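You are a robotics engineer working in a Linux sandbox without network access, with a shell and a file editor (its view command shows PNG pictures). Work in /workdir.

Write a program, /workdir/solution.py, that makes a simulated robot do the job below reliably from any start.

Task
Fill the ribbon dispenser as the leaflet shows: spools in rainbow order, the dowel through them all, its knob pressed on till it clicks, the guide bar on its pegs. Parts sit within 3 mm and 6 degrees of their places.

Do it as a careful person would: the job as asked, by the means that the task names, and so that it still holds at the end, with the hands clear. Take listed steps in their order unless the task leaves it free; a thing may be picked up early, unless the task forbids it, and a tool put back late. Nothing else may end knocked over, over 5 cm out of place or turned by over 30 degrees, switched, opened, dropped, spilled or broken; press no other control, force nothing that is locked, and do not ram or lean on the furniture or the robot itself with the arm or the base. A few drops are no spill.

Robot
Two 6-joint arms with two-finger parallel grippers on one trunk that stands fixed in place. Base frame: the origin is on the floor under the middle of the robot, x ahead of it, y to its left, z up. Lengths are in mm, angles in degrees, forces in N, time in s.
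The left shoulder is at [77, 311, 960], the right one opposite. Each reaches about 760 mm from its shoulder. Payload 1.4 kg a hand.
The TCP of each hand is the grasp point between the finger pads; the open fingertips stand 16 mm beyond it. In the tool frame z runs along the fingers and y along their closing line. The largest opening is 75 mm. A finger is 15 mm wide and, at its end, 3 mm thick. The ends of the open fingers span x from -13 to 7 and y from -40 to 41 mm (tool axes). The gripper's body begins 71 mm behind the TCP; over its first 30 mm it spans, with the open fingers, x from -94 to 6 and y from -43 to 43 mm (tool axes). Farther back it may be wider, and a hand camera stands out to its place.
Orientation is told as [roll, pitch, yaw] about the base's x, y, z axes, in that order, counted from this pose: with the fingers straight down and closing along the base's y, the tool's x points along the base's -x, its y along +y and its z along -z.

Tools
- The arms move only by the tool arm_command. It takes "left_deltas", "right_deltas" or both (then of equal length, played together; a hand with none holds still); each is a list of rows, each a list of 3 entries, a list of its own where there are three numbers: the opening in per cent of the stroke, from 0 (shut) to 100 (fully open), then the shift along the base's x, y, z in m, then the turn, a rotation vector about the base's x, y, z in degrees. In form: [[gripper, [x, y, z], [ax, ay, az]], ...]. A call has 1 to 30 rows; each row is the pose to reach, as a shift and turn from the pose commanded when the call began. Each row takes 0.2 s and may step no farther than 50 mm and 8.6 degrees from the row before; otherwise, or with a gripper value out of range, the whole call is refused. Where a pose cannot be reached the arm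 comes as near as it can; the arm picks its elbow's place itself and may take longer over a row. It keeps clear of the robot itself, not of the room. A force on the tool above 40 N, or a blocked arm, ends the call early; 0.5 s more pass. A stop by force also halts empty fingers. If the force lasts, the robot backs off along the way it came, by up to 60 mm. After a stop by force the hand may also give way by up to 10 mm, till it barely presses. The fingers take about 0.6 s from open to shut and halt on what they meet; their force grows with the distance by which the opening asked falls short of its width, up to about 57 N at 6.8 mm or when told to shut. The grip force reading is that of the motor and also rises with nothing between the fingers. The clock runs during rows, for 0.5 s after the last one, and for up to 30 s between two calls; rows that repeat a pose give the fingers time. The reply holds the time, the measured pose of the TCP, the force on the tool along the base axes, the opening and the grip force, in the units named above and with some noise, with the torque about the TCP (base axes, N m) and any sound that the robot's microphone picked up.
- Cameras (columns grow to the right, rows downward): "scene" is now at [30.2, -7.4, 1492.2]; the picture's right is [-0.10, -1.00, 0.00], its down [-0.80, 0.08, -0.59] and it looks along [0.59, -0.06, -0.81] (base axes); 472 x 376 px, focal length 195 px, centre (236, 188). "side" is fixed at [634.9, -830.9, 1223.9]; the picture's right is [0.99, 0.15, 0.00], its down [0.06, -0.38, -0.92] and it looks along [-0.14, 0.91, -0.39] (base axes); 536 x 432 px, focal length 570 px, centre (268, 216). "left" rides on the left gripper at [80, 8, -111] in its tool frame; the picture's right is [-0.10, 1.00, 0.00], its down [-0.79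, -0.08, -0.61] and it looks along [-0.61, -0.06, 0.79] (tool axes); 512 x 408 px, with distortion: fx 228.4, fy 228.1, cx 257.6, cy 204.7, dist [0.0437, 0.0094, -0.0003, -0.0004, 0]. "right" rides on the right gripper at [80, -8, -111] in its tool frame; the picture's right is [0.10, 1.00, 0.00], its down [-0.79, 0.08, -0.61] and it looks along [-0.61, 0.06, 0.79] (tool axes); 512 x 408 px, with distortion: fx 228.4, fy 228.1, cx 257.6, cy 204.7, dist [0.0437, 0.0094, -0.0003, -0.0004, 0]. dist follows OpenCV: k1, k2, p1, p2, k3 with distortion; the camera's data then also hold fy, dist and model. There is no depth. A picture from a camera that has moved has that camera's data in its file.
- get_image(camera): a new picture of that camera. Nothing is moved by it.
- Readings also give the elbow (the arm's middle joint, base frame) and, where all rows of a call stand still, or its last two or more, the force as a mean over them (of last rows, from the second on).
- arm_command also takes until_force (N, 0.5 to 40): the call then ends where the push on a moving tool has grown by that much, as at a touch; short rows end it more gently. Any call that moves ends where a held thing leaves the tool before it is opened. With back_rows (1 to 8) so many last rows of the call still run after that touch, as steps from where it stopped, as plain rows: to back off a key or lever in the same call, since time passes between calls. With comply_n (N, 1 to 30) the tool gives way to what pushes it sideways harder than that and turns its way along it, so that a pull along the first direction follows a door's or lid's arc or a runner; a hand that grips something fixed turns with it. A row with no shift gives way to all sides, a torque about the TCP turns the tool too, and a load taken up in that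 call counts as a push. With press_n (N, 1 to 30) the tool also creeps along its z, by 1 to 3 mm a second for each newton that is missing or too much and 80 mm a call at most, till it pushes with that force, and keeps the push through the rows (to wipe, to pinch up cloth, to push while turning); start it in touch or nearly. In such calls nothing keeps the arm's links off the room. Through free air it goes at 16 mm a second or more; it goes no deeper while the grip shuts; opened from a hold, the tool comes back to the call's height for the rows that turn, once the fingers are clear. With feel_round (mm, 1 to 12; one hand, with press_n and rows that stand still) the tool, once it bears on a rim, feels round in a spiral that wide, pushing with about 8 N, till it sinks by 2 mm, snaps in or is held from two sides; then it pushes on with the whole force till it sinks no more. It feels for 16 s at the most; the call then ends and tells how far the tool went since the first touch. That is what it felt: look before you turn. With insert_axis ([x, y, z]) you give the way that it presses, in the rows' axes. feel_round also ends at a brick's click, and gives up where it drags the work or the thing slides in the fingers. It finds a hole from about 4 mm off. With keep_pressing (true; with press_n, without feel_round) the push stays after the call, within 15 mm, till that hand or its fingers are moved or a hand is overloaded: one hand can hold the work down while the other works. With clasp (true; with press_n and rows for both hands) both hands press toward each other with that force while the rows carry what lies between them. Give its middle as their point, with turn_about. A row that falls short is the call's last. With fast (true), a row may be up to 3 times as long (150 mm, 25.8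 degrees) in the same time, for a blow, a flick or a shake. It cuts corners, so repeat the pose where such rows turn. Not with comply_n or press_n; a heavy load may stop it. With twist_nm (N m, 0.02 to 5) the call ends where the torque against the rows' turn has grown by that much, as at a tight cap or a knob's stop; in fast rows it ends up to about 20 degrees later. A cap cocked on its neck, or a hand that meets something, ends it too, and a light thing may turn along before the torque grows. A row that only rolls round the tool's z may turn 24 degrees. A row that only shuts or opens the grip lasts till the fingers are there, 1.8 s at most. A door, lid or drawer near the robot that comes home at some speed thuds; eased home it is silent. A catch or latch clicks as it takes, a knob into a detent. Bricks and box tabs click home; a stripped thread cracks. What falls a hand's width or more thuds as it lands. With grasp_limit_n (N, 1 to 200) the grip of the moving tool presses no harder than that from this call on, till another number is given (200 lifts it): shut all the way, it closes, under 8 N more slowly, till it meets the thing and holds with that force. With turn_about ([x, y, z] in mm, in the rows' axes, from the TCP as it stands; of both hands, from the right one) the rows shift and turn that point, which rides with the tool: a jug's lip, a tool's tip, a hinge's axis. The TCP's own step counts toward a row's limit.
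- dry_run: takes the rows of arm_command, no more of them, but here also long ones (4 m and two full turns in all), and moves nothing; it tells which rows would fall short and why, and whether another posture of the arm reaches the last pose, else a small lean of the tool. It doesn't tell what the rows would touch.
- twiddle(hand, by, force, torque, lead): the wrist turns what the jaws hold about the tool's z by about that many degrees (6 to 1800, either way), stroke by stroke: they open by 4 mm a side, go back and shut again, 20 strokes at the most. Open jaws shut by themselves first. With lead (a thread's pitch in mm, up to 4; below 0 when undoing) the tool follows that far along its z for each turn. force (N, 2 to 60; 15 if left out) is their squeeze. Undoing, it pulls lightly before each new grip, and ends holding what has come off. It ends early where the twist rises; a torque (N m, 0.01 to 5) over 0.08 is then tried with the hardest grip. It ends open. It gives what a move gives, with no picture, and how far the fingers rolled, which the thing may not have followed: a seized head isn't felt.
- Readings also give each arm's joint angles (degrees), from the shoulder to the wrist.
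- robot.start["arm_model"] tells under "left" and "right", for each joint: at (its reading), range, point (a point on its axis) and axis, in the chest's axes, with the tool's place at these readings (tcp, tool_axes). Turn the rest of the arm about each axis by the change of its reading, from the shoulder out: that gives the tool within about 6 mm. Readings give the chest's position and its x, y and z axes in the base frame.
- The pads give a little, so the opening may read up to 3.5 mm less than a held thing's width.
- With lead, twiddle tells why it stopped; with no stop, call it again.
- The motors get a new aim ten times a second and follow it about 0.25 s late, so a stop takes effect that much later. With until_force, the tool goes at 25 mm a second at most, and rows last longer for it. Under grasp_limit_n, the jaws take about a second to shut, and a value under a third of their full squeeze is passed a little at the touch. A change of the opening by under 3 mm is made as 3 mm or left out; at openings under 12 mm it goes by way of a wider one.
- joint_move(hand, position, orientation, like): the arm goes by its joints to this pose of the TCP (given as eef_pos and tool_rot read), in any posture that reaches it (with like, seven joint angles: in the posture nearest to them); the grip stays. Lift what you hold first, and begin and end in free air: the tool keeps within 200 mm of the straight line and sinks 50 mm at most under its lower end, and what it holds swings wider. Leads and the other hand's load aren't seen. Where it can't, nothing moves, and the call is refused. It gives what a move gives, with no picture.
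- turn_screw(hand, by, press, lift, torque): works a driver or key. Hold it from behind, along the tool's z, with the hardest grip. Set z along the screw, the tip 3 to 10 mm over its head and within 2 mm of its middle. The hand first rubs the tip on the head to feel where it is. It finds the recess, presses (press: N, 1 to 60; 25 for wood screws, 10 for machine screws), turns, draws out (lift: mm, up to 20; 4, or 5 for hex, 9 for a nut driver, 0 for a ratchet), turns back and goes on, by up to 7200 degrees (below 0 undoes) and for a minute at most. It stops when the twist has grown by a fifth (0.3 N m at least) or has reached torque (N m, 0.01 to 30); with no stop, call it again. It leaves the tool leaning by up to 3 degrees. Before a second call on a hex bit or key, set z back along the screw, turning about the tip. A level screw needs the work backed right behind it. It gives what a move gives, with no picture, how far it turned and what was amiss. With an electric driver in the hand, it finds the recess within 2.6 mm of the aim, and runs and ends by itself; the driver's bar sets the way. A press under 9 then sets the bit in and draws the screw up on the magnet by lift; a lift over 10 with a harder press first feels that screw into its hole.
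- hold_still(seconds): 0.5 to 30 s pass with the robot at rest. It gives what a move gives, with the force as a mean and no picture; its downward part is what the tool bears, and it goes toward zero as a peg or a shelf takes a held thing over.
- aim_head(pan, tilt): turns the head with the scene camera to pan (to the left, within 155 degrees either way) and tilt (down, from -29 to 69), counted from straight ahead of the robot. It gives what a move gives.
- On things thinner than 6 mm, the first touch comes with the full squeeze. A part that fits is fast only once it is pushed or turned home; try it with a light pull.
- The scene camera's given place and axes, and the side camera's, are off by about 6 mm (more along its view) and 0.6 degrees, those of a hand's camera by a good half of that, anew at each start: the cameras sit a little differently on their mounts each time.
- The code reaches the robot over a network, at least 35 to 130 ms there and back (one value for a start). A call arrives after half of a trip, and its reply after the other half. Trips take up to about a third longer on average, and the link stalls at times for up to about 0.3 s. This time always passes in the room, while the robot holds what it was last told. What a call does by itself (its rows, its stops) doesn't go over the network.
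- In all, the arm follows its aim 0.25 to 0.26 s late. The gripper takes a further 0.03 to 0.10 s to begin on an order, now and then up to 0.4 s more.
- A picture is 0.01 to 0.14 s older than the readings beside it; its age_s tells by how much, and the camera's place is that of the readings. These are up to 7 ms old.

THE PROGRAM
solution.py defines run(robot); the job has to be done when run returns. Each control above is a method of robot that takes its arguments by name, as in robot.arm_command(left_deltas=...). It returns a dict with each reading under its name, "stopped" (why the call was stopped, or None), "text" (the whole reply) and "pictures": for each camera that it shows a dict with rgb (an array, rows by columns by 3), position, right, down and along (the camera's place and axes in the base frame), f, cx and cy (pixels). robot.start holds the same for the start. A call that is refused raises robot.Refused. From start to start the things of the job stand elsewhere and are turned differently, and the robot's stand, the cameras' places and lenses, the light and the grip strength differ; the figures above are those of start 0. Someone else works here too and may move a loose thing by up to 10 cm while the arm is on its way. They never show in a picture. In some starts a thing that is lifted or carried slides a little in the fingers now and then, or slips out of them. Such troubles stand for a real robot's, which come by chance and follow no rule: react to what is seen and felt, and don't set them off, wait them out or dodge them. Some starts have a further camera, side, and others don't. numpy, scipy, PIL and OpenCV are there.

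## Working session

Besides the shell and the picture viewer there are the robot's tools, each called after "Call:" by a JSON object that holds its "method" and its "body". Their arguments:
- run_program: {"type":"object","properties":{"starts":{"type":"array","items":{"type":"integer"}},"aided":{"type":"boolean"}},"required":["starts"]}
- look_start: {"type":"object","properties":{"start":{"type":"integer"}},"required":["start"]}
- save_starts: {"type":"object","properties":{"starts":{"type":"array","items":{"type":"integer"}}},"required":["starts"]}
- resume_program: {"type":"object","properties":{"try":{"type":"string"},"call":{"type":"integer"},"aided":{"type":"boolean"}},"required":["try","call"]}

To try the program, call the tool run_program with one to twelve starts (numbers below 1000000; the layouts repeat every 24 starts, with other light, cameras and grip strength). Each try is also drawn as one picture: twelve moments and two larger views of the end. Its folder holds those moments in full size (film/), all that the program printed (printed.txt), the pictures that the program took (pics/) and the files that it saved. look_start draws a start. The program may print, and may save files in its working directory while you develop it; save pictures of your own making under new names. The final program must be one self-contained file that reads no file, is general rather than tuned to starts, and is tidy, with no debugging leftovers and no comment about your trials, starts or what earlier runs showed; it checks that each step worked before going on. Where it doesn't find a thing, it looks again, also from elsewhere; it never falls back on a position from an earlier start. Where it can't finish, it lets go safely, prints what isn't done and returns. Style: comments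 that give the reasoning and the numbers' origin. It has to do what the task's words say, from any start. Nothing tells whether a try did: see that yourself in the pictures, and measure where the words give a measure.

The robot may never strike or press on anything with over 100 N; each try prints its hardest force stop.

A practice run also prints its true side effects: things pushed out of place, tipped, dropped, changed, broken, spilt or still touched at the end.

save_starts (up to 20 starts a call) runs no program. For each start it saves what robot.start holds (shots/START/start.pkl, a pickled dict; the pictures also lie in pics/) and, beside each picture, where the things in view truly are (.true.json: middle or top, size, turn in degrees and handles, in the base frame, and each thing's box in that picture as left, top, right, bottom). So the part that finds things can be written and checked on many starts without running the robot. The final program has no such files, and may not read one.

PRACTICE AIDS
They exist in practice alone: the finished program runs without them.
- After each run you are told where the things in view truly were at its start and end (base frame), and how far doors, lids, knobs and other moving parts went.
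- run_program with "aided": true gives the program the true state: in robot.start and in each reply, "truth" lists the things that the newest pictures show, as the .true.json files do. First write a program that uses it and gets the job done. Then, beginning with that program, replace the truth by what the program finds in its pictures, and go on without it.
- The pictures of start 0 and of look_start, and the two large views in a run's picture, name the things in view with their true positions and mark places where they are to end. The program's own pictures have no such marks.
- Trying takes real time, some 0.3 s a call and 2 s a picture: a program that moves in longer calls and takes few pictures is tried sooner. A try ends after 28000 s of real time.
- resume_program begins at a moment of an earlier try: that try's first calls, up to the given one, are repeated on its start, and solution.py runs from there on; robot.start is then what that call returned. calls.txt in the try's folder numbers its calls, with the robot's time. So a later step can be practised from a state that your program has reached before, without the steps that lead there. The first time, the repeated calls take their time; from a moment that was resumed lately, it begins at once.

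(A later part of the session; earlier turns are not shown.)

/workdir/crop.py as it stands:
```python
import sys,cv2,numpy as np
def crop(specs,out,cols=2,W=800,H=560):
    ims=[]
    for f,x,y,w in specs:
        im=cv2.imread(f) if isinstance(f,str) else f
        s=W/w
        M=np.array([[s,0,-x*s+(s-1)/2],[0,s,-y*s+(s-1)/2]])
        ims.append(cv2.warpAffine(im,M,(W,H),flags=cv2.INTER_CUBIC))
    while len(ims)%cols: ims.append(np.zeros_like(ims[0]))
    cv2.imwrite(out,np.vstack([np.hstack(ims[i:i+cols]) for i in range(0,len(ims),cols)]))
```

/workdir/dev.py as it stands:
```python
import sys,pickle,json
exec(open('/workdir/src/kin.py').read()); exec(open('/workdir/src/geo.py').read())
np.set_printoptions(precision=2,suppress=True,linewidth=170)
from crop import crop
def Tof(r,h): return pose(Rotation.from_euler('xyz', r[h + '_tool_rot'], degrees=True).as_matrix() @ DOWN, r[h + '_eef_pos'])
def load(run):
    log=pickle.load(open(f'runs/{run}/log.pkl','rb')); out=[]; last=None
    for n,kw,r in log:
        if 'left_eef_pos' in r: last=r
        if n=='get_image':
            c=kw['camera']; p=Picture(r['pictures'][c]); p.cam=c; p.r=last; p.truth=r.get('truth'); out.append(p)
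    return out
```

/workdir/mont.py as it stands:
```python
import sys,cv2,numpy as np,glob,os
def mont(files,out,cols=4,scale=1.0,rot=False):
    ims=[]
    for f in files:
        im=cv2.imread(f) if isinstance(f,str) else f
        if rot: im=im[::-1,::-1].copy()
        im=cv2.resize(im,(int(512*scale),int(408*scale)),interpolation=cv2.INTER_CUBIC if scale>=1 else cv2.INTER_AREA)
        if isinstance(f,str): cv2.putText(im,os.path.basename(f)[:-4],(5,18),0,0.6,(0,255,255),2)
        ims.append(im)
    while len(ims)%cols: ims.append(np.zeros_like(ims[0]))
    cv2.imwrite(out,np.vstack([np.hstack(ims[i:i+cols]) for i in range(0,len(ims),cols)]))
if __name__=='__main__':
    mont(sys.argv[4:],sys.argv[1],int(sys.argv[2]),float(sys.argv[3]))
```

```bash
cd /workdir; cat s/i_job.py s/z_run.py
```

```text
# ------------------------------------------------------------------------------------------ job

STEPS = [*RAINBOW, 'dowel', 'knob', 'bar']
# How far the dowel is from home when its tip meets the near end plate, and when the shoulder behind
# the tip meets the near and the far one. The knob meets the tip 12 mm from home, the bar its pegs 9.7.
TIP_MEETS, SHOULDER_MEETS = 196, (184, 10)
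SINK = 0.5  # the dowel's play in the end plates' holes


class Job(Hands):
    """The leaflet's steps."""

    def off_home(self, name):
        """How many mm and degrees a part is from its place in the cradle."""
        place = inv(HOMES[name]) @ self.world.between('cradle', name)
        tilt = angle(place[:3, 0] * (1 if name in ('dowel', 'knob') else np.sign(place[0, 0])), X)
        return norm(place[:3, 3]), max(tilt, angle(place[:3, 2], Z) if name == 'bar' else 0)

    def in_place(self, name):
        """A spool that isn't down in its slot lies on a divider, which is 19 mm higher."""
        world = self.world
        if name == 'knob':
            return world.carrier(name) == 'cradle'
        if name not in world.parts or world.misses[name] or world.carrier(name) in SIDE:
            return False
        return (np.array(self.off_home(name)) < ((6, 9) if name in RAINBOW else (2.5, 4))).all()

    def seating(self, hand, turning=0):
        """The rating and the best of the load's like poses in the cradle, for the way in which it is held."""
        ratings, seats = self.planner.settings(hand, self.world.load(hand), self.planner.present_grasp(hand), [OTHER[hand]], 2, turning)
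        return ratings[0], seats[0]

    def seat_for(self, hand, turning=0):
        rating, seat = self.seating(hand, turning)
        if rating == -np.inf:
            raise Failed(f'the {self.world.load(hand)} can not be put in as it is held')
        return seat

    def empty_hands(self, but=None):
        """A dowel that is well into the cradle is left there."""
        for hand in SIDE:
            if self.world.load(hand) not in (None, but):
                (self.leave_dowel if self.world.load(hand) == 'dowel' and self.engagement(hand) > 120 else self.set_down)(hand)

    def pick(self, name, putters=tuple(SIDE)):
        """Gets a part into a hand that can put it in, by way of the table if need be. Returns the hand."""
        self.empty_hands(name)
        for _ in range(3):
            hand = self.world.carrier(name)
            if hand not in SIDE:
                hand = self.fetch(name, putters)
            if hand in putters and self.seating(hand)[0] > -np.inf:
                return hand
            self.set_down(hand, putters)
        raise Failed(f'no grasp serves to put the {name} in')

    def carrying(self, hand, place):
        """The tool's pose that brings its load to a pose in the cradle's frame."""
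        return self.world.pose('cradle') @ place @ self.world.between(self.world.load(hand), hand)

    def doubt_in_cradle(self, name, point):
        """The covariance of a part's point along the cradle's axes."""
        world, axes = self.world, self.world.between('cradle', name)[:3, :3]
        return axes @ world.doubt(lambda x: inv(world.pose('cradle', x)) @ world.pose(name, x) @ shift(point)) @ axes.T

    def least_sure(self, name, point):
        """The direction across the dowel's line, in the cradle's axes, along which a part's point is least sure."""
        return np.r_[0, np.linalg.eigh(self.doubt_in_cradle(name, point)[1:, 1:])[1][:, -1]]

    def watch(self, eye, name, point, on_part, on_cradle, busy, anew=False):
        """The idle hand looks at a fit, across the direction in which a point of the part is least sure, or
        anew, across its last line of sight. It stays where it is if that will do, and goes elsewhere if the
        picture tells nothing."""
        world = self.world
        spreads, axes = np.linalg.eigh(self.doubt_in_cradle(name, point))
        axis, weight = axes[:, -1], np.clip(2 * np.sqrt(spreads[-1]) - 0.8, 0, 1.5)
        if anew:
            axis, weight = unit((apply(inv(world.pose('cradle')), world.camera(eye)[:3, 3]) - BORE) * [0, 1, 1]), 2.5
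        axis = world.pose('cradle')[:3, :3] @ axis
        groups = [apply(world.pose(name), on_part), apply(world.pose('cradle'), on_cradle)]
        for staying in (0.45, -0.5, -1):
            def liking(q, rays):
                way = norm(q - world.q[eye])
                return staying * (way < 1 + 20 * (staying < 0)) - way / 800 - weight * (rays @ axis) ** 2

            self.travel(eye, self.viewpoint(eye, groups, 190, liking, busy)[0])
            if 'cradle' in self.study(self.rig.picture(eye), ('cradle', name)):
                return
        self.confirm('cradle', False)

    # The spools.

    def lay_spool(self, name):
        world, hand = self.world, self.pick(name)
        seat = self.seat_for(hand)
        # On the way down it keeps to the middle between the end plate and its neighbours.
        slot = seat[0, 3]
        walls = [-PLATE[0] - 11.1, PLATE[0] + 11.1] + [HOMES[spool][0, 3] for spool in RAINBOW if self.in_place(spool)]
        aside = sum(min([34] + [side * (wall - slot) for wall in walls if side * (wall - slot) > 0]) * side for side in (-1, 1)) / 2

        def goal(x=aside, z=BORE[2] + 64):
            return self.carrying(hand, moved(seat, [x, 0, z - seat[2, 3]]))

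        self.approach(hand, 'cradle', goal)
        seat = self.seat_for(hand, 0.01)  # now that the grip has been seen
        if norm(turn_of(inv(world.tool(hand)) @ goal())) > 20:
            self.come(hand, goal())
        self.slide(hand, goal(aside, BORE[2] + 25))
        self.look(hand, 'cradle', name)
        if abs(aside) > 1:
            self.slide(hand, goal(0, BORE[2] + 24))
        # Held up more than 13 mm short, it rides on a divider. Lower down it is in its slot, wedged by a
        # degree or two of tilt, and drops home when it is let go.
        for stroke in (5, 8, 0):
            self.slide(hand, goal(0, seat[2, 3]), 8, 30)
            height = world.between('cradle', name)[2, 3]
            if height < BORE[2] + 13:
                break
            if not stroke:
                raise Failed(f'the {name} spool did not go down into its slot')
            self.rub(hand, goal(0, height), 0 * X, -0.5 * Z, stroke * X, (0, 0))
        world.put(name, 'cradle', moved(world.pose(name), (HOMES[name] - world.between('cradle', name))[2, 3] * Z), spread(2, 4))
        world.nudge('cradle', 1, 0.5)
        self.let_go(hand, world.opening[hand] + 7)
        self.confirm(name, self.look(hand, name))

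    # The dowel.

    def dowel_out(self):
        """How far the dowel still has to go."""
        return self.world.between('cradle', 'dowel')[0, 3] - HOMES['dowel'][0, 3]

    def pin_dowel(self):
        """The holes that the dowel has entered leave it only so much play."""
        world, out = self.world, self.dowel_out()
        for x, entered in zip((87, -87), SHOULDER_MEETS):
            def in_hole(state):
                return shift(-BORE) @ inv(world.pose('cradle', state)) @ world.pose('dowel', state) @ shift((x - 102 - out) * X)

            if out < entered + 9:
                world.pin(in_hole, [1000] + [0.5 if out < entered - 2 else 1.2] * 2)

    def watch_dowel(self, hand, seat, to, anew=False):
        """Looks at the dowel from where the idle hand won't be in the way till it is `to` from home.
        Returns how far out it is."""
        world, out = self.world, self.dowel_out()
        outside = np.outer([1, 0.8, 0.4], -np.clip(out + 5, 14, 204) * X) + 5 * seat[2, :3]
        busy = [world.readings_for(hand, self.carrying(hand, moved(seat, at * X))) for at in (out, to)]
        tops = [[87, 11, 68], [30, 11, 65], [-20, 11, 65]]
        self.watch(OTHER[hand], 'dowel', DOWEL_TIP * X * (out > TIP_MEETS - 3), outside, tops, busy, anew)
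        self.pin_dowel()
        return self.dowel_out()

    def start_dowel(self, hand):
        """Puts the tip into the near end plate, where it has 1.5 mm of play all round. If a plain poke misses,
        the fit is looked at from elsewhere, and the tip feels for the hole with less than slides the cradle."""
        world, seat, tip = self.world, self.seat_for(hand), DOWEL_TIP * X

        def goal(out, up=0):
            return self.carrying(hand, moved(seat, [out, 0, up]))

        self.look(hand, 'dowel')
        self.come(hand, goal(230, 30))
        self.look(hand, 'dowel')
        self.watch_dowel(hand, seat, 200)
        for tried in range(4):
            self.slide(hand, goal(TIP_MEETS + 10), 12, 12)
            for looks in range(3):
                self.look(hand, 'dowel')
                self.watch_dowel(hand, seat, 170, tried > 0 and looks == 0)
                if np.trace(self.doubt_in_cradle('dowel', tip)[1:, 1:]) < 0.9 ** 2:
                    break
            self.slide(hand, goal(TIP_MEETS + 5), 4)
            if tried:
                stroke = apply(turn(90 * (tried - 1) * X), 7 * self.least_sure('dowel', tip))
                self.rub(hand, goal(TIP_MEETS), tip, -0.5 * X, stroke, (0, 1.8, -1.8))
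            else:
                self.trim(hand, goal(TIP_MEETS + 5), apply(world.between(hand, 'dowel'), [tip]), 1.5)
            self.slide(hand, goal(TIP_MEETS - 7), 3, 15)
            world.add_doubt('cradle', spread([3, 1.5, 0], [0, 0, 1.5]))
            if self.watch_dowel(hand, seat, 130) < TIP_MEETS - 3:
                return
            world.add_doubt('dowel', spread(0.5, 1))
        raise Failed('the tip did not find the hole')

    def work_in(self, hand, catch, centring):
        """Works the dowel's square shoulder past the edge that it meets at `catch`. The cradle slides at under 1 N,
        so a plain push would only shove it. A sway that dies away leaves the cradle in line with the dowel;
        then a slow nod under a light push finds the height."""
        before, grip = (catch + 2.5 - self.dowel_out()) * X, self.world.between('dowel', hand)[:3, 3]
        sways = [(2, row(before, (-1) ** i * sway * Z)) for i, sway in enumerate(np.arange(2.4, 0.7, -0.2))] * centring
        nod = [(4, row(before - 5 * X, -1.2 * Y)), (11, row(before - 7 * X, 1.2 * Y)), (11, row(before - 8.5 * X, -1.2 * Y)), (3, row(before - 9.5 * X))]
        rows, start = course(row(), [(2, row(before)), *sways, (2, row(before)), *nod]), self.world.tool(hand)
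        for part in np.split(rows, [-29]):
            self.feel(hand, start, grip, part)

    def push_dowel(self, hand, end):
        """Pushes it in by stages till it is `end` from home. After each stage a look tells whether the
        dowel went in or took the cradle along."""
        world, (near, far) = self.world, SHOULDER_MEETS
        seat = HOMES['dowel'] @ turn(twist_of(world.between('cradle', 'dowel'))[3] * X)
        for to, catch in ((near - 6, near), (125, None), (75, None), (26, None), (far + 5, None), (far - 6, far), (0, None)):
            to = max(to, end)
            for tried in range(6):
                before = self.dowel_out()
                if before < to + (4.5 if to else 1.5):
                    break
                if catch or tried:
                    self.work_in(hand, catch or before, bool(catch))
                else:
                    self.slide(hand, self.carrying(hand, moved(seat, (to or -1) * X)), min(2 + (before - to) / 8, 8), 15)
                world.add_doubt('cradle', spread([2 + (before - to) / 5, 1.5, 0], [0, 0, 1.5]))
                self.watch_dowel(hand, seat, max(to - 60, 0))
            else:
                raise Failed(f'the dowel is stuck {self.dowel_out():.0f} mm short')

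    def leave_dowel(self, hand):
        """Let go, it sinks by its play in the holes."""
        world, out = self.world, self.dowel_out()
        world.put('dowel', 'cradle', world.pose('cradle') @ moved(HOMES['dowel'], [out, 0, -SINK]), spread([1.5, 0.3, 0.3], 0.15 if out < 9 else 1))
        self.let_go(hand, world.opening[hand] + 10)
        self.look(hand, 'dowel')

    def take_head(self, hands, then, push=0):
        """Grips the head of the dowel that lies in the cradle, fit for some motions or a push. Returns the hand."""
        world, grasps, options = self.world, GRASPS['dowel'][0], []
        for hand in hands:
            ratings, poses = self.planner.takings(hand, 'dowel', grasps, [OTHER[hand]] * (not push), then, -push * world.pose('cradle')[:3, 0])
            ratings = ratings - grasps.costs
            options.append((ratings.max(), hand, poses[ratings.argmax()]))
        rating, hand, grasp = max(options, key=lambda option: option[0])
        if rating == -np.inf:
            raise Failed("no grasp for the dowel's head")
        if not push:
            self.park(OTHER[hand])
        self.close_on(hand, 'dowel', grasps.width, grasp)
        self.hold(hand, 'dowel')
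        world.nudge('cradle', 1.5, 1.5)
        self.look(hand, 'cradle')
        self.pin_dowel()
        return hand

    def thread_dowel(self, name):
        """Goes on from wherever the dowel is. Where the fingers that brought it would meet the end plate,
        it is left sticking out, and the next round takes it by its head."""
        world, hand = self.world, self.world.carrier(name)
        if hand == 'cradle':
            self.empty_hands()
            self.locate(name)
            hand = self.take_head(SIDE, [(shift(-self.dowel_out() * world.pose('cradle')[:3, 0]), [])])
        elif hand not in SIDE or not self.engagement(hand) or self.dowel_out() > TIP_MEETS - 3:
            hand = self.pick(name)
            self.start_dowel(hand)
        short = self.planner.shortfall(self.planner.present_grasp(hand))[0]
        self.push_dowel(hand, max(short, 26) if short > 3 else 0)
        self.leave_dowel(hand)

    def swing(self, target):
        """Slides the cradle over the table to a pose, by the dowel's head."""
        world = self.world
        self.empty_hands()
        way = arc(world.pose('cradle'), target, 8)
        if self.planner.bar_in_way(way):
            self.set_down(self.fetch('bar', SIDE), SIDE, way)
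        hand = self.take_head(SIDE, [(T @ inv(way[0]), ['cradle']) for T in way[[3, 7]]])
        held = world.between('cradle', hand)
        try:
            # The joints trail by 7 mm under the drag; the hand then goes back to where the cradle has got to.
            self.go(hand, paced(hand, self.path_through(hand, arc(world.pose('cradle'), target, 20) @ held), 8, 2.5), 30)
            self.rig.relax(hand)
        finally:
            T = world.tool(hand) @ inv(held)
            world.put('cradle', 'table', turn(turn_of(T) * Z, [*T[:2, 3], TABLE_Z]), spread([3, 3, 0.05], [0.02, 0.02, 3]))
            self.room.admit('cradle')
            self.look(hand, 'cradle')
            self.leave_dowel(hand)
        self.confirm('cradle', self.inspect('cradle'))

    # The knob.

    def knob_out(self, hand):
        """How far the knob still has to go on the dowel. Each hand sees how its part stands to the cradle."""
        self.look(hand, 'knob', 'cradle')
        self.look(OTHER[hand], 'cradle')
        return -204 - self.world.between('dowel', 'knob')[0, 3]

    def squeeze(self, hand, force):
        """Both hands push toward each other and ease off again. That takes one call, since an arm that still
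        presses hard at a call's end counts as blocked."""
        count, push = int(force / 2) + 2, row(push=force * X)
        self.feel_through(hand, self.world.tool(hand), 10 * X, [(count, push), (2, push), (count // 2 + 1, row())])

    def clicked(self):
        return 'snap' in self.rig.heard or 'click' in self.rig.heard

    def slip_knob_on(self, hand, goal):
        """Once on the tip the knob goes to within 7 mm of home under 3 N and a wobble; off it, it stays 12 mm out."""
        world, phases = self.world, np.arange(16) * np.pi / 4
        wobble = course(row(3 * X, push=1.5 * X), [(16, row(6 * X, push=3 * X)), (3, row(6 * X))])
        wobble[:16, 4:6] = np.linspace(3, 1, 16)[:, None] * np.c_[np.cos(phases), np.sin(phases)]
        for aside in (0, 0, 2.5, -2.5, 4.5, -4.5):
            self.slide(hand, goal(18), 4, 15)
            self.look(hand, 'knob', 'cradle')
            self.pin_dowel()
            touching = goal(12, 0, aside)
            self.hook(hand, touching, 10 * X, 1.2 * X, -Z)
            self.feel(hand, touching, 10 * X, wobble)
            world.nudge('cradle', 1, 0.5)
            if self.knob_out(hand) < 8.5:
                return
            world.nudge('knob', 1, 2)
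        raise Failed('the knob did not find the tip')

    def press_knob(self, name):
        """One hand holds the dowel's head, which would else slide out, and the other presses."""
        world = self.world
        hand, place = self.planner.pressing()
        if not np.allclose(place, world.pose('cradle')):
            self.swing(place)
        if self.dowel_out() > 3.5:
            self.fit('dowel')
        other, seat = OTHER[hand], self.seat_for(self.pick(name, [hand]))

        def goal(out, up=0, aside=0):
            return self.carrying(hand, moved(seat, [-out, aside, up - SINK]))

        self.approach(hand, 'cradle', lambda: goal(40, 25))
        self.slide(hand, goal(26))
        self.look(hand, name)
        for _ in range(3):
            self.watch(other, name, 10 * X, [12 * X, 7 * X + 11 * seat[2, :3]], [[-102, 11, 41], [-87, 11, 68], [-30, 11, 65]], [])
            if np.trace(self.doubt_in_cradle(name, 10 * X)) < 0.7 ** 2:
                break
        self.take_head([other], [], PRESS)
        try:
            self.look(hand, name)
            self.rig.heard = ''
            self.slip_knob_on(hand, goal)
            for force in (PRESS, 1.25 * PRESS, 1.5 * PRESS):
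                if not self.clicked():
                    self.squeeze(hand, force)
            if not self.clicked() and self.knob_out(hand) > 3:
                raise Failed('the knob does not go home')
            world.put(name, 'cradle', world.pose('cradle') @ HOMES[name], spread(1.5, 2))
            self.let_go(hand, 32)
        finally:
            self.withdraw(hand)
            world.nudge('cradle', 2, 1)
            self.look(other, 'cradle')
            self.leave_dowel(other)

    # The bar.

    def hang_bar(self, hand, touching):
        """Its top tilts away from the spools. A rocking that dies away then works both holes down."""
        rocking = [(2, row(-(3 + i / 2) * Z, (-1) ** i * (1 - i / 10) * np.array([3, 0.7, 0.7]), -1.5 * Z)) for i in range(8)]
        self.hook(hand, touching, -10 * Z, -1.2 * Z, Y)
        self.feel(hand, touching, -10 * Z, course(row(2 * (Y - Z), push=-1.5 * Z), rocking + [(3, row(-6 * Z))]))

    def set_bar(self, name):
        world, hand = self.world, self.pick(name)
        seat, holes = self.seat_for(hand), np.array([[-70, 0, 0], [70, 0, 0]])

        def goal(up, aside=0):
            return self.carrying(hand, moved(seat, [aside, 0, up]))

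        def height():
            self.watch(OTHER[hand], name, holes[0], [[x, 0, 10] for x in (-80, -50, 50, 80)], [[x, 11, 68] for x in (-87, 0, 87)],
                       [world.readings_for(hand, goal(0))])
            return (world.between('cradle', name) - HOMES[name])[2, 3]

        self.approach(hand, 'cradle', lambda: goal(60))
        self.slide(hand, goal(16))
        for _ in range(3):
            self.look(hand, name)
            height()
            if np.trace(self.doubt_in_cradle(name, holes[0])) < 0.6 ** 2:
                break
        for aside in (0, 0, 2.5, -2.5, 4, -4):
            self.slide(hand, goal(15), 3, 15)
            self.look(hand, name)
            self.hang_bar(hand, goal(9.7, aside))
            world.nudge('cradle', 2, 1)
            self.look(hand, name)
            if height() < 6.5:
                break
        else:
            raise Failed('the bar did not find its pegs')
        self.slide(hand, goal(-2), 2, 15)
        world.put(name, 'cradle', world.pose(name), spread(1.5, 2))
        self.let_go(hand, 24)
        self.confirm(name, self.look(hand, name))

    # The whole.

    def persist(self, what, step, done, rounds=8):
        """Repeats a step till it has worked. Each round starts from what is known then."""
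        for _ in range(rounds):
            if done():
                return
            try:
                self.locate('cradle')
                step()
            except Failed as why:
                print(f'{what}: {why}')
        if not done():
            raise Failed(f'{what}: given up')

    def fit(self, name):
        def step():
            self.locate(name)
            if not self.in_place(name):
                {'spool': self.lay_spool, 'dowel': self.thread_dowel, 'knob': self.press_knob, 'bar': self.set_bar}[kind(name)](name)

        self.persist(name, step, lambda: self.in_place(name))
        if name in RAINBOW:
            self.world.put(name, 'cradle', self.world.pose('cradle') @ HOMES[name], spread([0.6, 0.3, 0.3], 1.5))

    def review(self, names):
        """Looks at the parts till each has been seen or missed."""
        while names:
            if not self.inspect(names[len(names) // 2]):
                self.world.misses[names[len(names) // 2]] = 1
            names = [name for name in names if name not in self.seen and not self.world.misses[name]]

    def near(self, place):
        """Whether the cradle is well within the 50 mm and 30 degrees that a thing may end from its place."""
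        off = twist_of(inv(place) @ self.world.pose('cradle'))
        return norm(off[:3]) < 35 and norm(off[3:]) < 20

    def begin(self):
        for picture in list(self.rig.pictures.values()):
            self.study(picture)
        self.persist('the parts', lambda: self.search(list(SHAPES)), lambda: all(map(self.world.knows, SHAPES)))

    def fill(self):
        """The dowel will lock the spools in, so they are looked over once more when all six are laid."""
        for name in RAINBOW:
            self.fit(name)
        with contextlib.suppress(Failed):
            self.review(RAINBOW)
        for name in RAINBOW:
            self.fit(name)

    def close(self):
        stood = self.world.pose('cradle')
        self.fit('dowel')
        self.fit('knob')
        try:
            self.persist('moving the cradle back', lambda: self.swing(stood), lambda: self.near(stood), 3)
        except Failed as why:
            print(why)
        self.fit('bar')

    def retire(self):
        """Puts down what is still held and takes both hands away."""
        for _ in range(2):
            with contextlib.suppress(Failed):
                self.empty_hands()
        for hand in SIDE:
            with contextlib.suppress(Failed):
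                if self.world.load(hand):
                    self.lower(hand)
        for hand in [*SIDE] * 2:
            with contextlib.suppress(Failed):
                self.park(hand)

    def report(self):
        undone = [name for name in STEPS if not self.in_place(name)]
        if 'knob' not in undone and not self.clicked():
            undone.append('knob (it is on, but no click was heard)')
        print('Not done: ' + ', '.join(undone) if undone else 'The dispenser is filled.')


def run(robot):
    job = Job(robot)
    try:
        job.begin()
        job.fill()
        job.close()
    except Failed as why:
        print(why)
    finally:
        job.retire()
    job.report()
```

```bash
cd /workdir; cat core.py; cat fake.py; tail -30 /tmp/fake18.txt | cut -c1-200; tail -22 /tmp/fake6.txt | cut -c1-200
```

```text
import sys,pickle,json,time,glob,os
for f in sorted(glob.glob('/workdir/s/[a-y]_*.py')): exec(compile(open(f).read(),f,'exec'))
np.set_printoptions(precision=2,suppress=True,linewidth=190)
from mont import mont
from crop import crop
def Tof(r,h): return pose(Rotation.from_euler('xyz', r[h + '_tool_rot'], degrees=True).as_matrix(), r[h + '_eef_pos'])@FINGERS_DOWN
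def draw(w,p,S=2,blind=True):
    im=np.clip(p.rgb,0,255).astype(np.uint8)[...,::-1].copy()
    if blind:
        e=cv2.morphologyEx(p.blind,cv2.MORPH_GRADIENT,np.ones((2,2)))>0; im[e]=(255,0,255)
    im=cv2.resize(im,None,fx=S,fy=S,interpolation=cv2.INTER_CUBIC); cam=w.camera(p.hand); sc=w.scene()
    for n in w.parts:
        pts=w.probes(p,n,cam,sc)[0]
        if len(pts):
            for u in p.project(apply(inv(cam)@sc[n][1],pts)): cv2.circle(im,tuple(np.round((u*S+(S-1)/2)*8).astype(int)),7,(0,255,0),-1,cv2.LINE_AA,3)
    return im
NAMES={'dispenser cradle':'cradle','guide bar':'bar','end knob':'knob','spool dowel':'dowel',**{c+' satin spool':c for c in RAINBOW}}
def middle(w,n):
    return apply(w.pose(n),{'cradle':[0,0,33.5],'dowel':[-98,0,0]}.get(n,[0,0,0]))
def pics(run):
    """yields (hand, data, readings{hand:q}, openings) for each picture of a log"""
    log=pickle.load(open(f'runs/{run}/log.pkl','rb')); last=log[0][2]
    truth={NAMES[t['name']]:t for _,_,r in log for t in r.get('truth',[]) if t['name'] in NAMES}
    out=[(h,last['pictures'][h],last) for h in SIDE]
    for n,kw,r in log:
        if 'left_eef_pos' in r: last=r
        if n=='get_image' and kw['camera'] in SIDE: out.append((kw['camera'],r['pictures'][kw['camera']],last))
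    return out,truth
def feed(w,r):
    for h in SIDE:
        q=joints_at(h,Tof(r,h)); w.arm_moved(h,q,np.clip(w.way[h]+(q-w.q[h])/0.5,-1,1)); w.opening[h]=r[h+'_opening']
RUNS=['009_start%d'%i for i in (1,2,3,4,5,6,8,9,16,19)]
DEBUG=lambda *a:None
def truth_world(P,tr):
    w=World({h:Tof(P[0][2],h) for h in SIDE})
    for n,t in tr.items():
        c=np.array(t['centre']); yaw=t['yaw']
        if n=='cradle': T=turn(yaw*Z,[*c[:2],740])
        elif n=='bar': T=turn(yaw*Z,c)
        elif n=='knob': T=turn(90*Y,c)
        elif n=='dowel': continue
        else:
            a,b=('green','red') if n in('green','red','purple') else ('blue','yellow')
            d=np.array(tr[a]['centre'])-tr[b]['centre']; T=turn(np.degrees(np.arctan2(d[1],d[0]))*Z,c)
        w.put(n,'table',T,along(T,spread([0.5,0.5,0.3],[.3,.3,1])))
        if n in RAINBOW: w.bedded.add(n)
    return w
def layout_world(s):
    tr=pickle.load(open('/workdir/layouts.pkl','rb'))[s]; r=pickle.load(open(f'/workdir/shots/{s}/start.pkl','rb'))
    tr={n:t for n,t in tr.items() if n in SHAPES}
    if 'orange' not in tr: tr['orange']={'centre':2*np.array(tr['blue']['centre'])-tr['yellow']['centre'],'yaw':0}
    w=truth_world([(0,0,r)],tr); T=turn((tr['dowel']['yaw']-27)*Z,tr['dowel']['centre'])@shift(98*X); w.put('dowel','table',T,spread(1,1)); w.bedded.add('dowel')
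    room=Room(w)
    for n in w.parts: room.widen(apply(w.pose(n),SHAPES[n].corners))
    room.widen(apply(w.pose('cradle'),[[340,11,37],[-150,11,37]]))
    return w,room
def full(s,done=7):
    w,room=layout_world(s)
    for n in w.parts: room.admit(n)
    for n in STEPS[:done]: w.put(n,'cradle',w.pose('cradle')@HOMES[n],spread(.5,.5))
    return w,room
def culprit(room,hand,T,opening,ignore=()):
    w=room.world; c,r=room.balls(hand,T[None],opening,None); c=c[0]
    g={n:(sh.distance(apply(inv(P),c),80)-r).min() for n,(sh,P) in w.scene().items() if n not in (hand,*ignore)}
    g['table']=(c[:,2]-r-TABLE_Z).min(); g['walls']=(-(c@room.walls[:,:3].T+room.walls[:,3]).max(-1)-r+20).min()
    return ' '.join('%s %.0f'%(n,v) for n,v in sorted(g.items(),key=lambda a:a[1])[:3])
"""fake.py layouts [exp.py] : the program's logic on a robot without errors, contacts or pictures"""
from core import *
exec(open('x/dev.py').read().split('_study=World.study')[0])
class Refused(Exception): pass
class Fake:
    Refused=Refused
    def __init__(s,n):
        s.start=pickle.load(open(f'shots/{n}/start.pkl','rb')); s.T={h:Tof(s.start,h) for h in SIDE}; s.op={h:75. for h in SIDE}; s.clock=0; s.n=0; s.truth={}; s.log=[]; s.rows=0
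    def reply(s):
        r={'clock':s.clock,'stopped':None,'text':''}; r.update({'heard':'snap'} if getattr(s,'click',0) else {}); s.click=0
        for h in SIDE:
            T=s.T[h]@inv(FINGERS_DOWN); r.update({h+'_eef_pos':T[:3,3],h+'_tool_rot':Rotation.from_matrix(T[:3,:3]).as_euler('xyz',degrees=True),h+'_opening':s.op[h],h+'_wrist_force':np.zeros(3)})
        return r
    def arm_command(s,**k):
        s.n+=1; w=s.job.world
        for h in SIDE:
            rows=k.get(h+'_deltas')
            if rows:
                assert 1<=len(rows)<=30,len(rows)
                a=np.array([[0,0,0]]+[r[1] for r in rows])*1000; b=np.array([[0,0,0]]+[r[2] for r in rows])
                assert norm(np.diff(a,axis=0)).max()<50 and norm(np.diff(b,axis=0)).max()<8.6,('step',norm(np.diff(a,axis=0)).max(),norm(np.diff(b,axis=0)).max())
                if not getattr(s,'pressing',0): s.T[h]=pose(turn(b[-1])[:3,:3]@s.job.rig.aim[h][:3,:3],s.job.rig.aim[h][:3,3]+a[-1])
                o=rows[-1][0]*.75
                if o<1 and s.op[h]>1 and not w.load(h) and s.job.rig.grip[h]==0:
                    p=s.T[h][:3,3]+8*s.T[h][:3,2]; n=min(w.parts,key=lambda n:SHAPES[n].distance(apply(inv(w.pose(n)),p[None]),500)[0])
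                    s.op[h]={'spool':54,'knob':22,'bar':16,'cradle':60,'dowel':22 if norm(w.pose('dowel')[:3,3]-p)<25 else 9}[kind(n)]-1.2
                elif o>=1: s.op[h]=o
                n=len(rows)
        s.clock+=0.2*n+0.8; return s.reply()
    def get_image(s,camera): s.n+=1; s.clock+=1.5; return {'pictures':s.start['pictures']}
LAG[:]=0
for k in WEIGHTS: WEIGHTS[k]=(0,WEIGHTS[k][1])
def fstudy(w,p,wanted=()):
    cam=w.camera(p.hand); seen=set(); sc=w.scene()
    for n in w.parts:
        pts=apply(w.pose(n),SHAPES[n].skin[::3]); c=apply(inv(cam),pts); uv=p.project(c); ok=(c[:,2]>40)&(uv>5).all(1)&(uv<p.size-5).all(1)&(norm(c)<700)
        if ok.any():
            own=cast(cam[:3,3],unit(pts[ok]-cam[:3,3]),sc)[2]
            if (own==n).sum()>0.08*min(len(pts),100): seen.add(n); w.misses[n]=0
    w.P*=0.05; p.blind=np.zeros(p.size[::-1],np.float32); note('look',p.hand[0],wanted or '',*['MISS '+n for n in wanted if n not in seen]); return seen
World.study=fstudy
_press=Rig.press
def fpress(s,pushes):
    s.robot.click=max(norm(f[2]).max() for f in pushes.values())>10; _press(s,{h:(p[0],p[1],0*p[2]) for h,p in pushes.items()})
    _e=[leeway(p[0]+s.effort(h,*p)).min() for h,p in pushes.items()]
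    if min(_e)<0: print('press leeway',np.round(_e,1),[s.world.load(h) for h in pushes])
Rig.press=fpress
src=open('x/dev.py').read(); exec(src[src.index('def traced'):src.index('def run(robot)')]); exec(src[src.index('def fitstate'):])
WALLS=pickle.load(open('walls.pkl','rb')); _cmd=Rig.command
def fcmd(s,aims,ways):
    u,o=WALLS[STATE['n']]
    for h,T in aims.items():
        g=gripper_balls(s.world.opening[h]); d=min((apply(T,g[:,:3])@u-o-g[:,3]).min(),(arm_balls(h,joints_at(h,T))[:,2:]@u-o-45).min())
        if s.robot.n>3: STATE['wall']=min(STATE['wall'],d)
    return _cmd(s,aims,ways)
Rig.command=fcmd
def checkpoint(job,tag): note('CHECKPOINT',tag)
RESUME=None
import signal
def alarm(*a): raise TimeoutError()
signal.signal(signal.SIGALRM,alarm)
if len(sys.argv)>2: exec(open(sys.argv[2]).read())
for n in eval(sys.argv[1]+',') if ',' in sys.argv[1] or sys.argv[1].isdigit() else eval(sys.argv[1]):
    robot=Fake(n); STATE.update(n=n,wall=999); STATE['robot']=robot; LOG.clear(); job=Job(robot); robot.job=job; w0,_=layout_world(n); w=job.world; t0=time.time()
    for k in w0.parts: w.put(k,'table',w0.pose(k),spread(0.5,0.5)); job.room.admit(k)
    w.bedded=set(w0.bedded)
    for k in STEPS[:int(os.environ.get('DONE',0))]: w.put(k,'cradle',w.pose('cradle')@HOMES[k],spread(.5,.5))
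    _print('--- layout',n)
    signal.alarm(int(os.environ.get('T',200)))
    try: experiment(job,robot)
    except Exception: print(traceback.format_exc()[-500:])
    signal.alarm(0)
    _print('sim %.0fs real %.0fs calls %d wall %.0f'%(robot.clock,time.time()-t0,robot.n,STATE['wall']),flush=True); open(f'/tmp/fake{n}.txt','w').write('\n'.join(LOG)+'\n')
383   784s look l ('knob',)
383   784s park right
385   788s look l ('knob',)
386   790s slide l err [-0. -0. -0.] 0.0° F [0. 0. 0.]
386   790s set_down left
387   791s look l ('knob',)
387   791s park right
389   795s look l ('knob',)
390   797s slide l err [-0. -0. -0.] 0.0° F [0. 0. 0.]
391   799s slide l err [-0. -0.  0.] 0.0° F [0. 0. 0.]
391   799s let_go left 28.8
392   800s set_grip l 28.8 -> 28.799999999999997
394   804s look l ('knob',)
394   804s park left
396   810s park right
396   810s park left
396   810s park right
396   810s PRINT hand, q, self.way[hand], x))
           ~~~~~~~~~^^^^^^^^^
  File "/workdir/s/d_world.py", line 74, in foot
    return shift(FOOT[hand]) @ twist(x[..., self.at[hand, 'foot']]) @ shift(-FOOT[hand])
                                                                      ~~~~~^^^^^^^^^^^^^
  File "/workdir/s/a_base.py", line 46, in shift
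    def shift(place):
    
  File "/workdir/fake.py", line 60, in alarm
    def alarm(*a): raise TimeoutError()
                   ^^^^^^^^^^^^^^^^^^^^
TimeoutError

       [  0.  ,   1.  ,   0.  ,  34.26],
       [  0.  ,   0.  ,   1.  ,   0.  ],
       [  0.  ,   0.  ,   0.  ,   1.  ]]), [])]
136   282s search ['cradle']
136   282s search ['dowel']
136   282s search ['dowel']
136   282s take_head [(array([[  1.  ,   0.  ,   0.  , -76.94],
       [  0.  ,   1.  ,   0.  ,  34.26],
       [  0.  ,   0.  ,   1.  ,   0.  ],
       [  0.  ,   0.  ,   0.  ,   1.  ]]), [])]
136   282s search ['cradle']
136   282s search ['dowel']
136   282s search ['dowel']
136   282s take_head [(array([[  1.  ,   0.  ,   0.  , -76.94],
       [  0.  ,   1.  ,   0.  ,  34.26],
       [  0.  ,   0.  ,   1.  ,   0.  ],
       [  0.  ,   0.  ,   0.  ,   1.  ]]), [])]
136   282s PRINT dowel: given up
136   282s park left
137   285s park right
139   292s park left
139   292s park right
```

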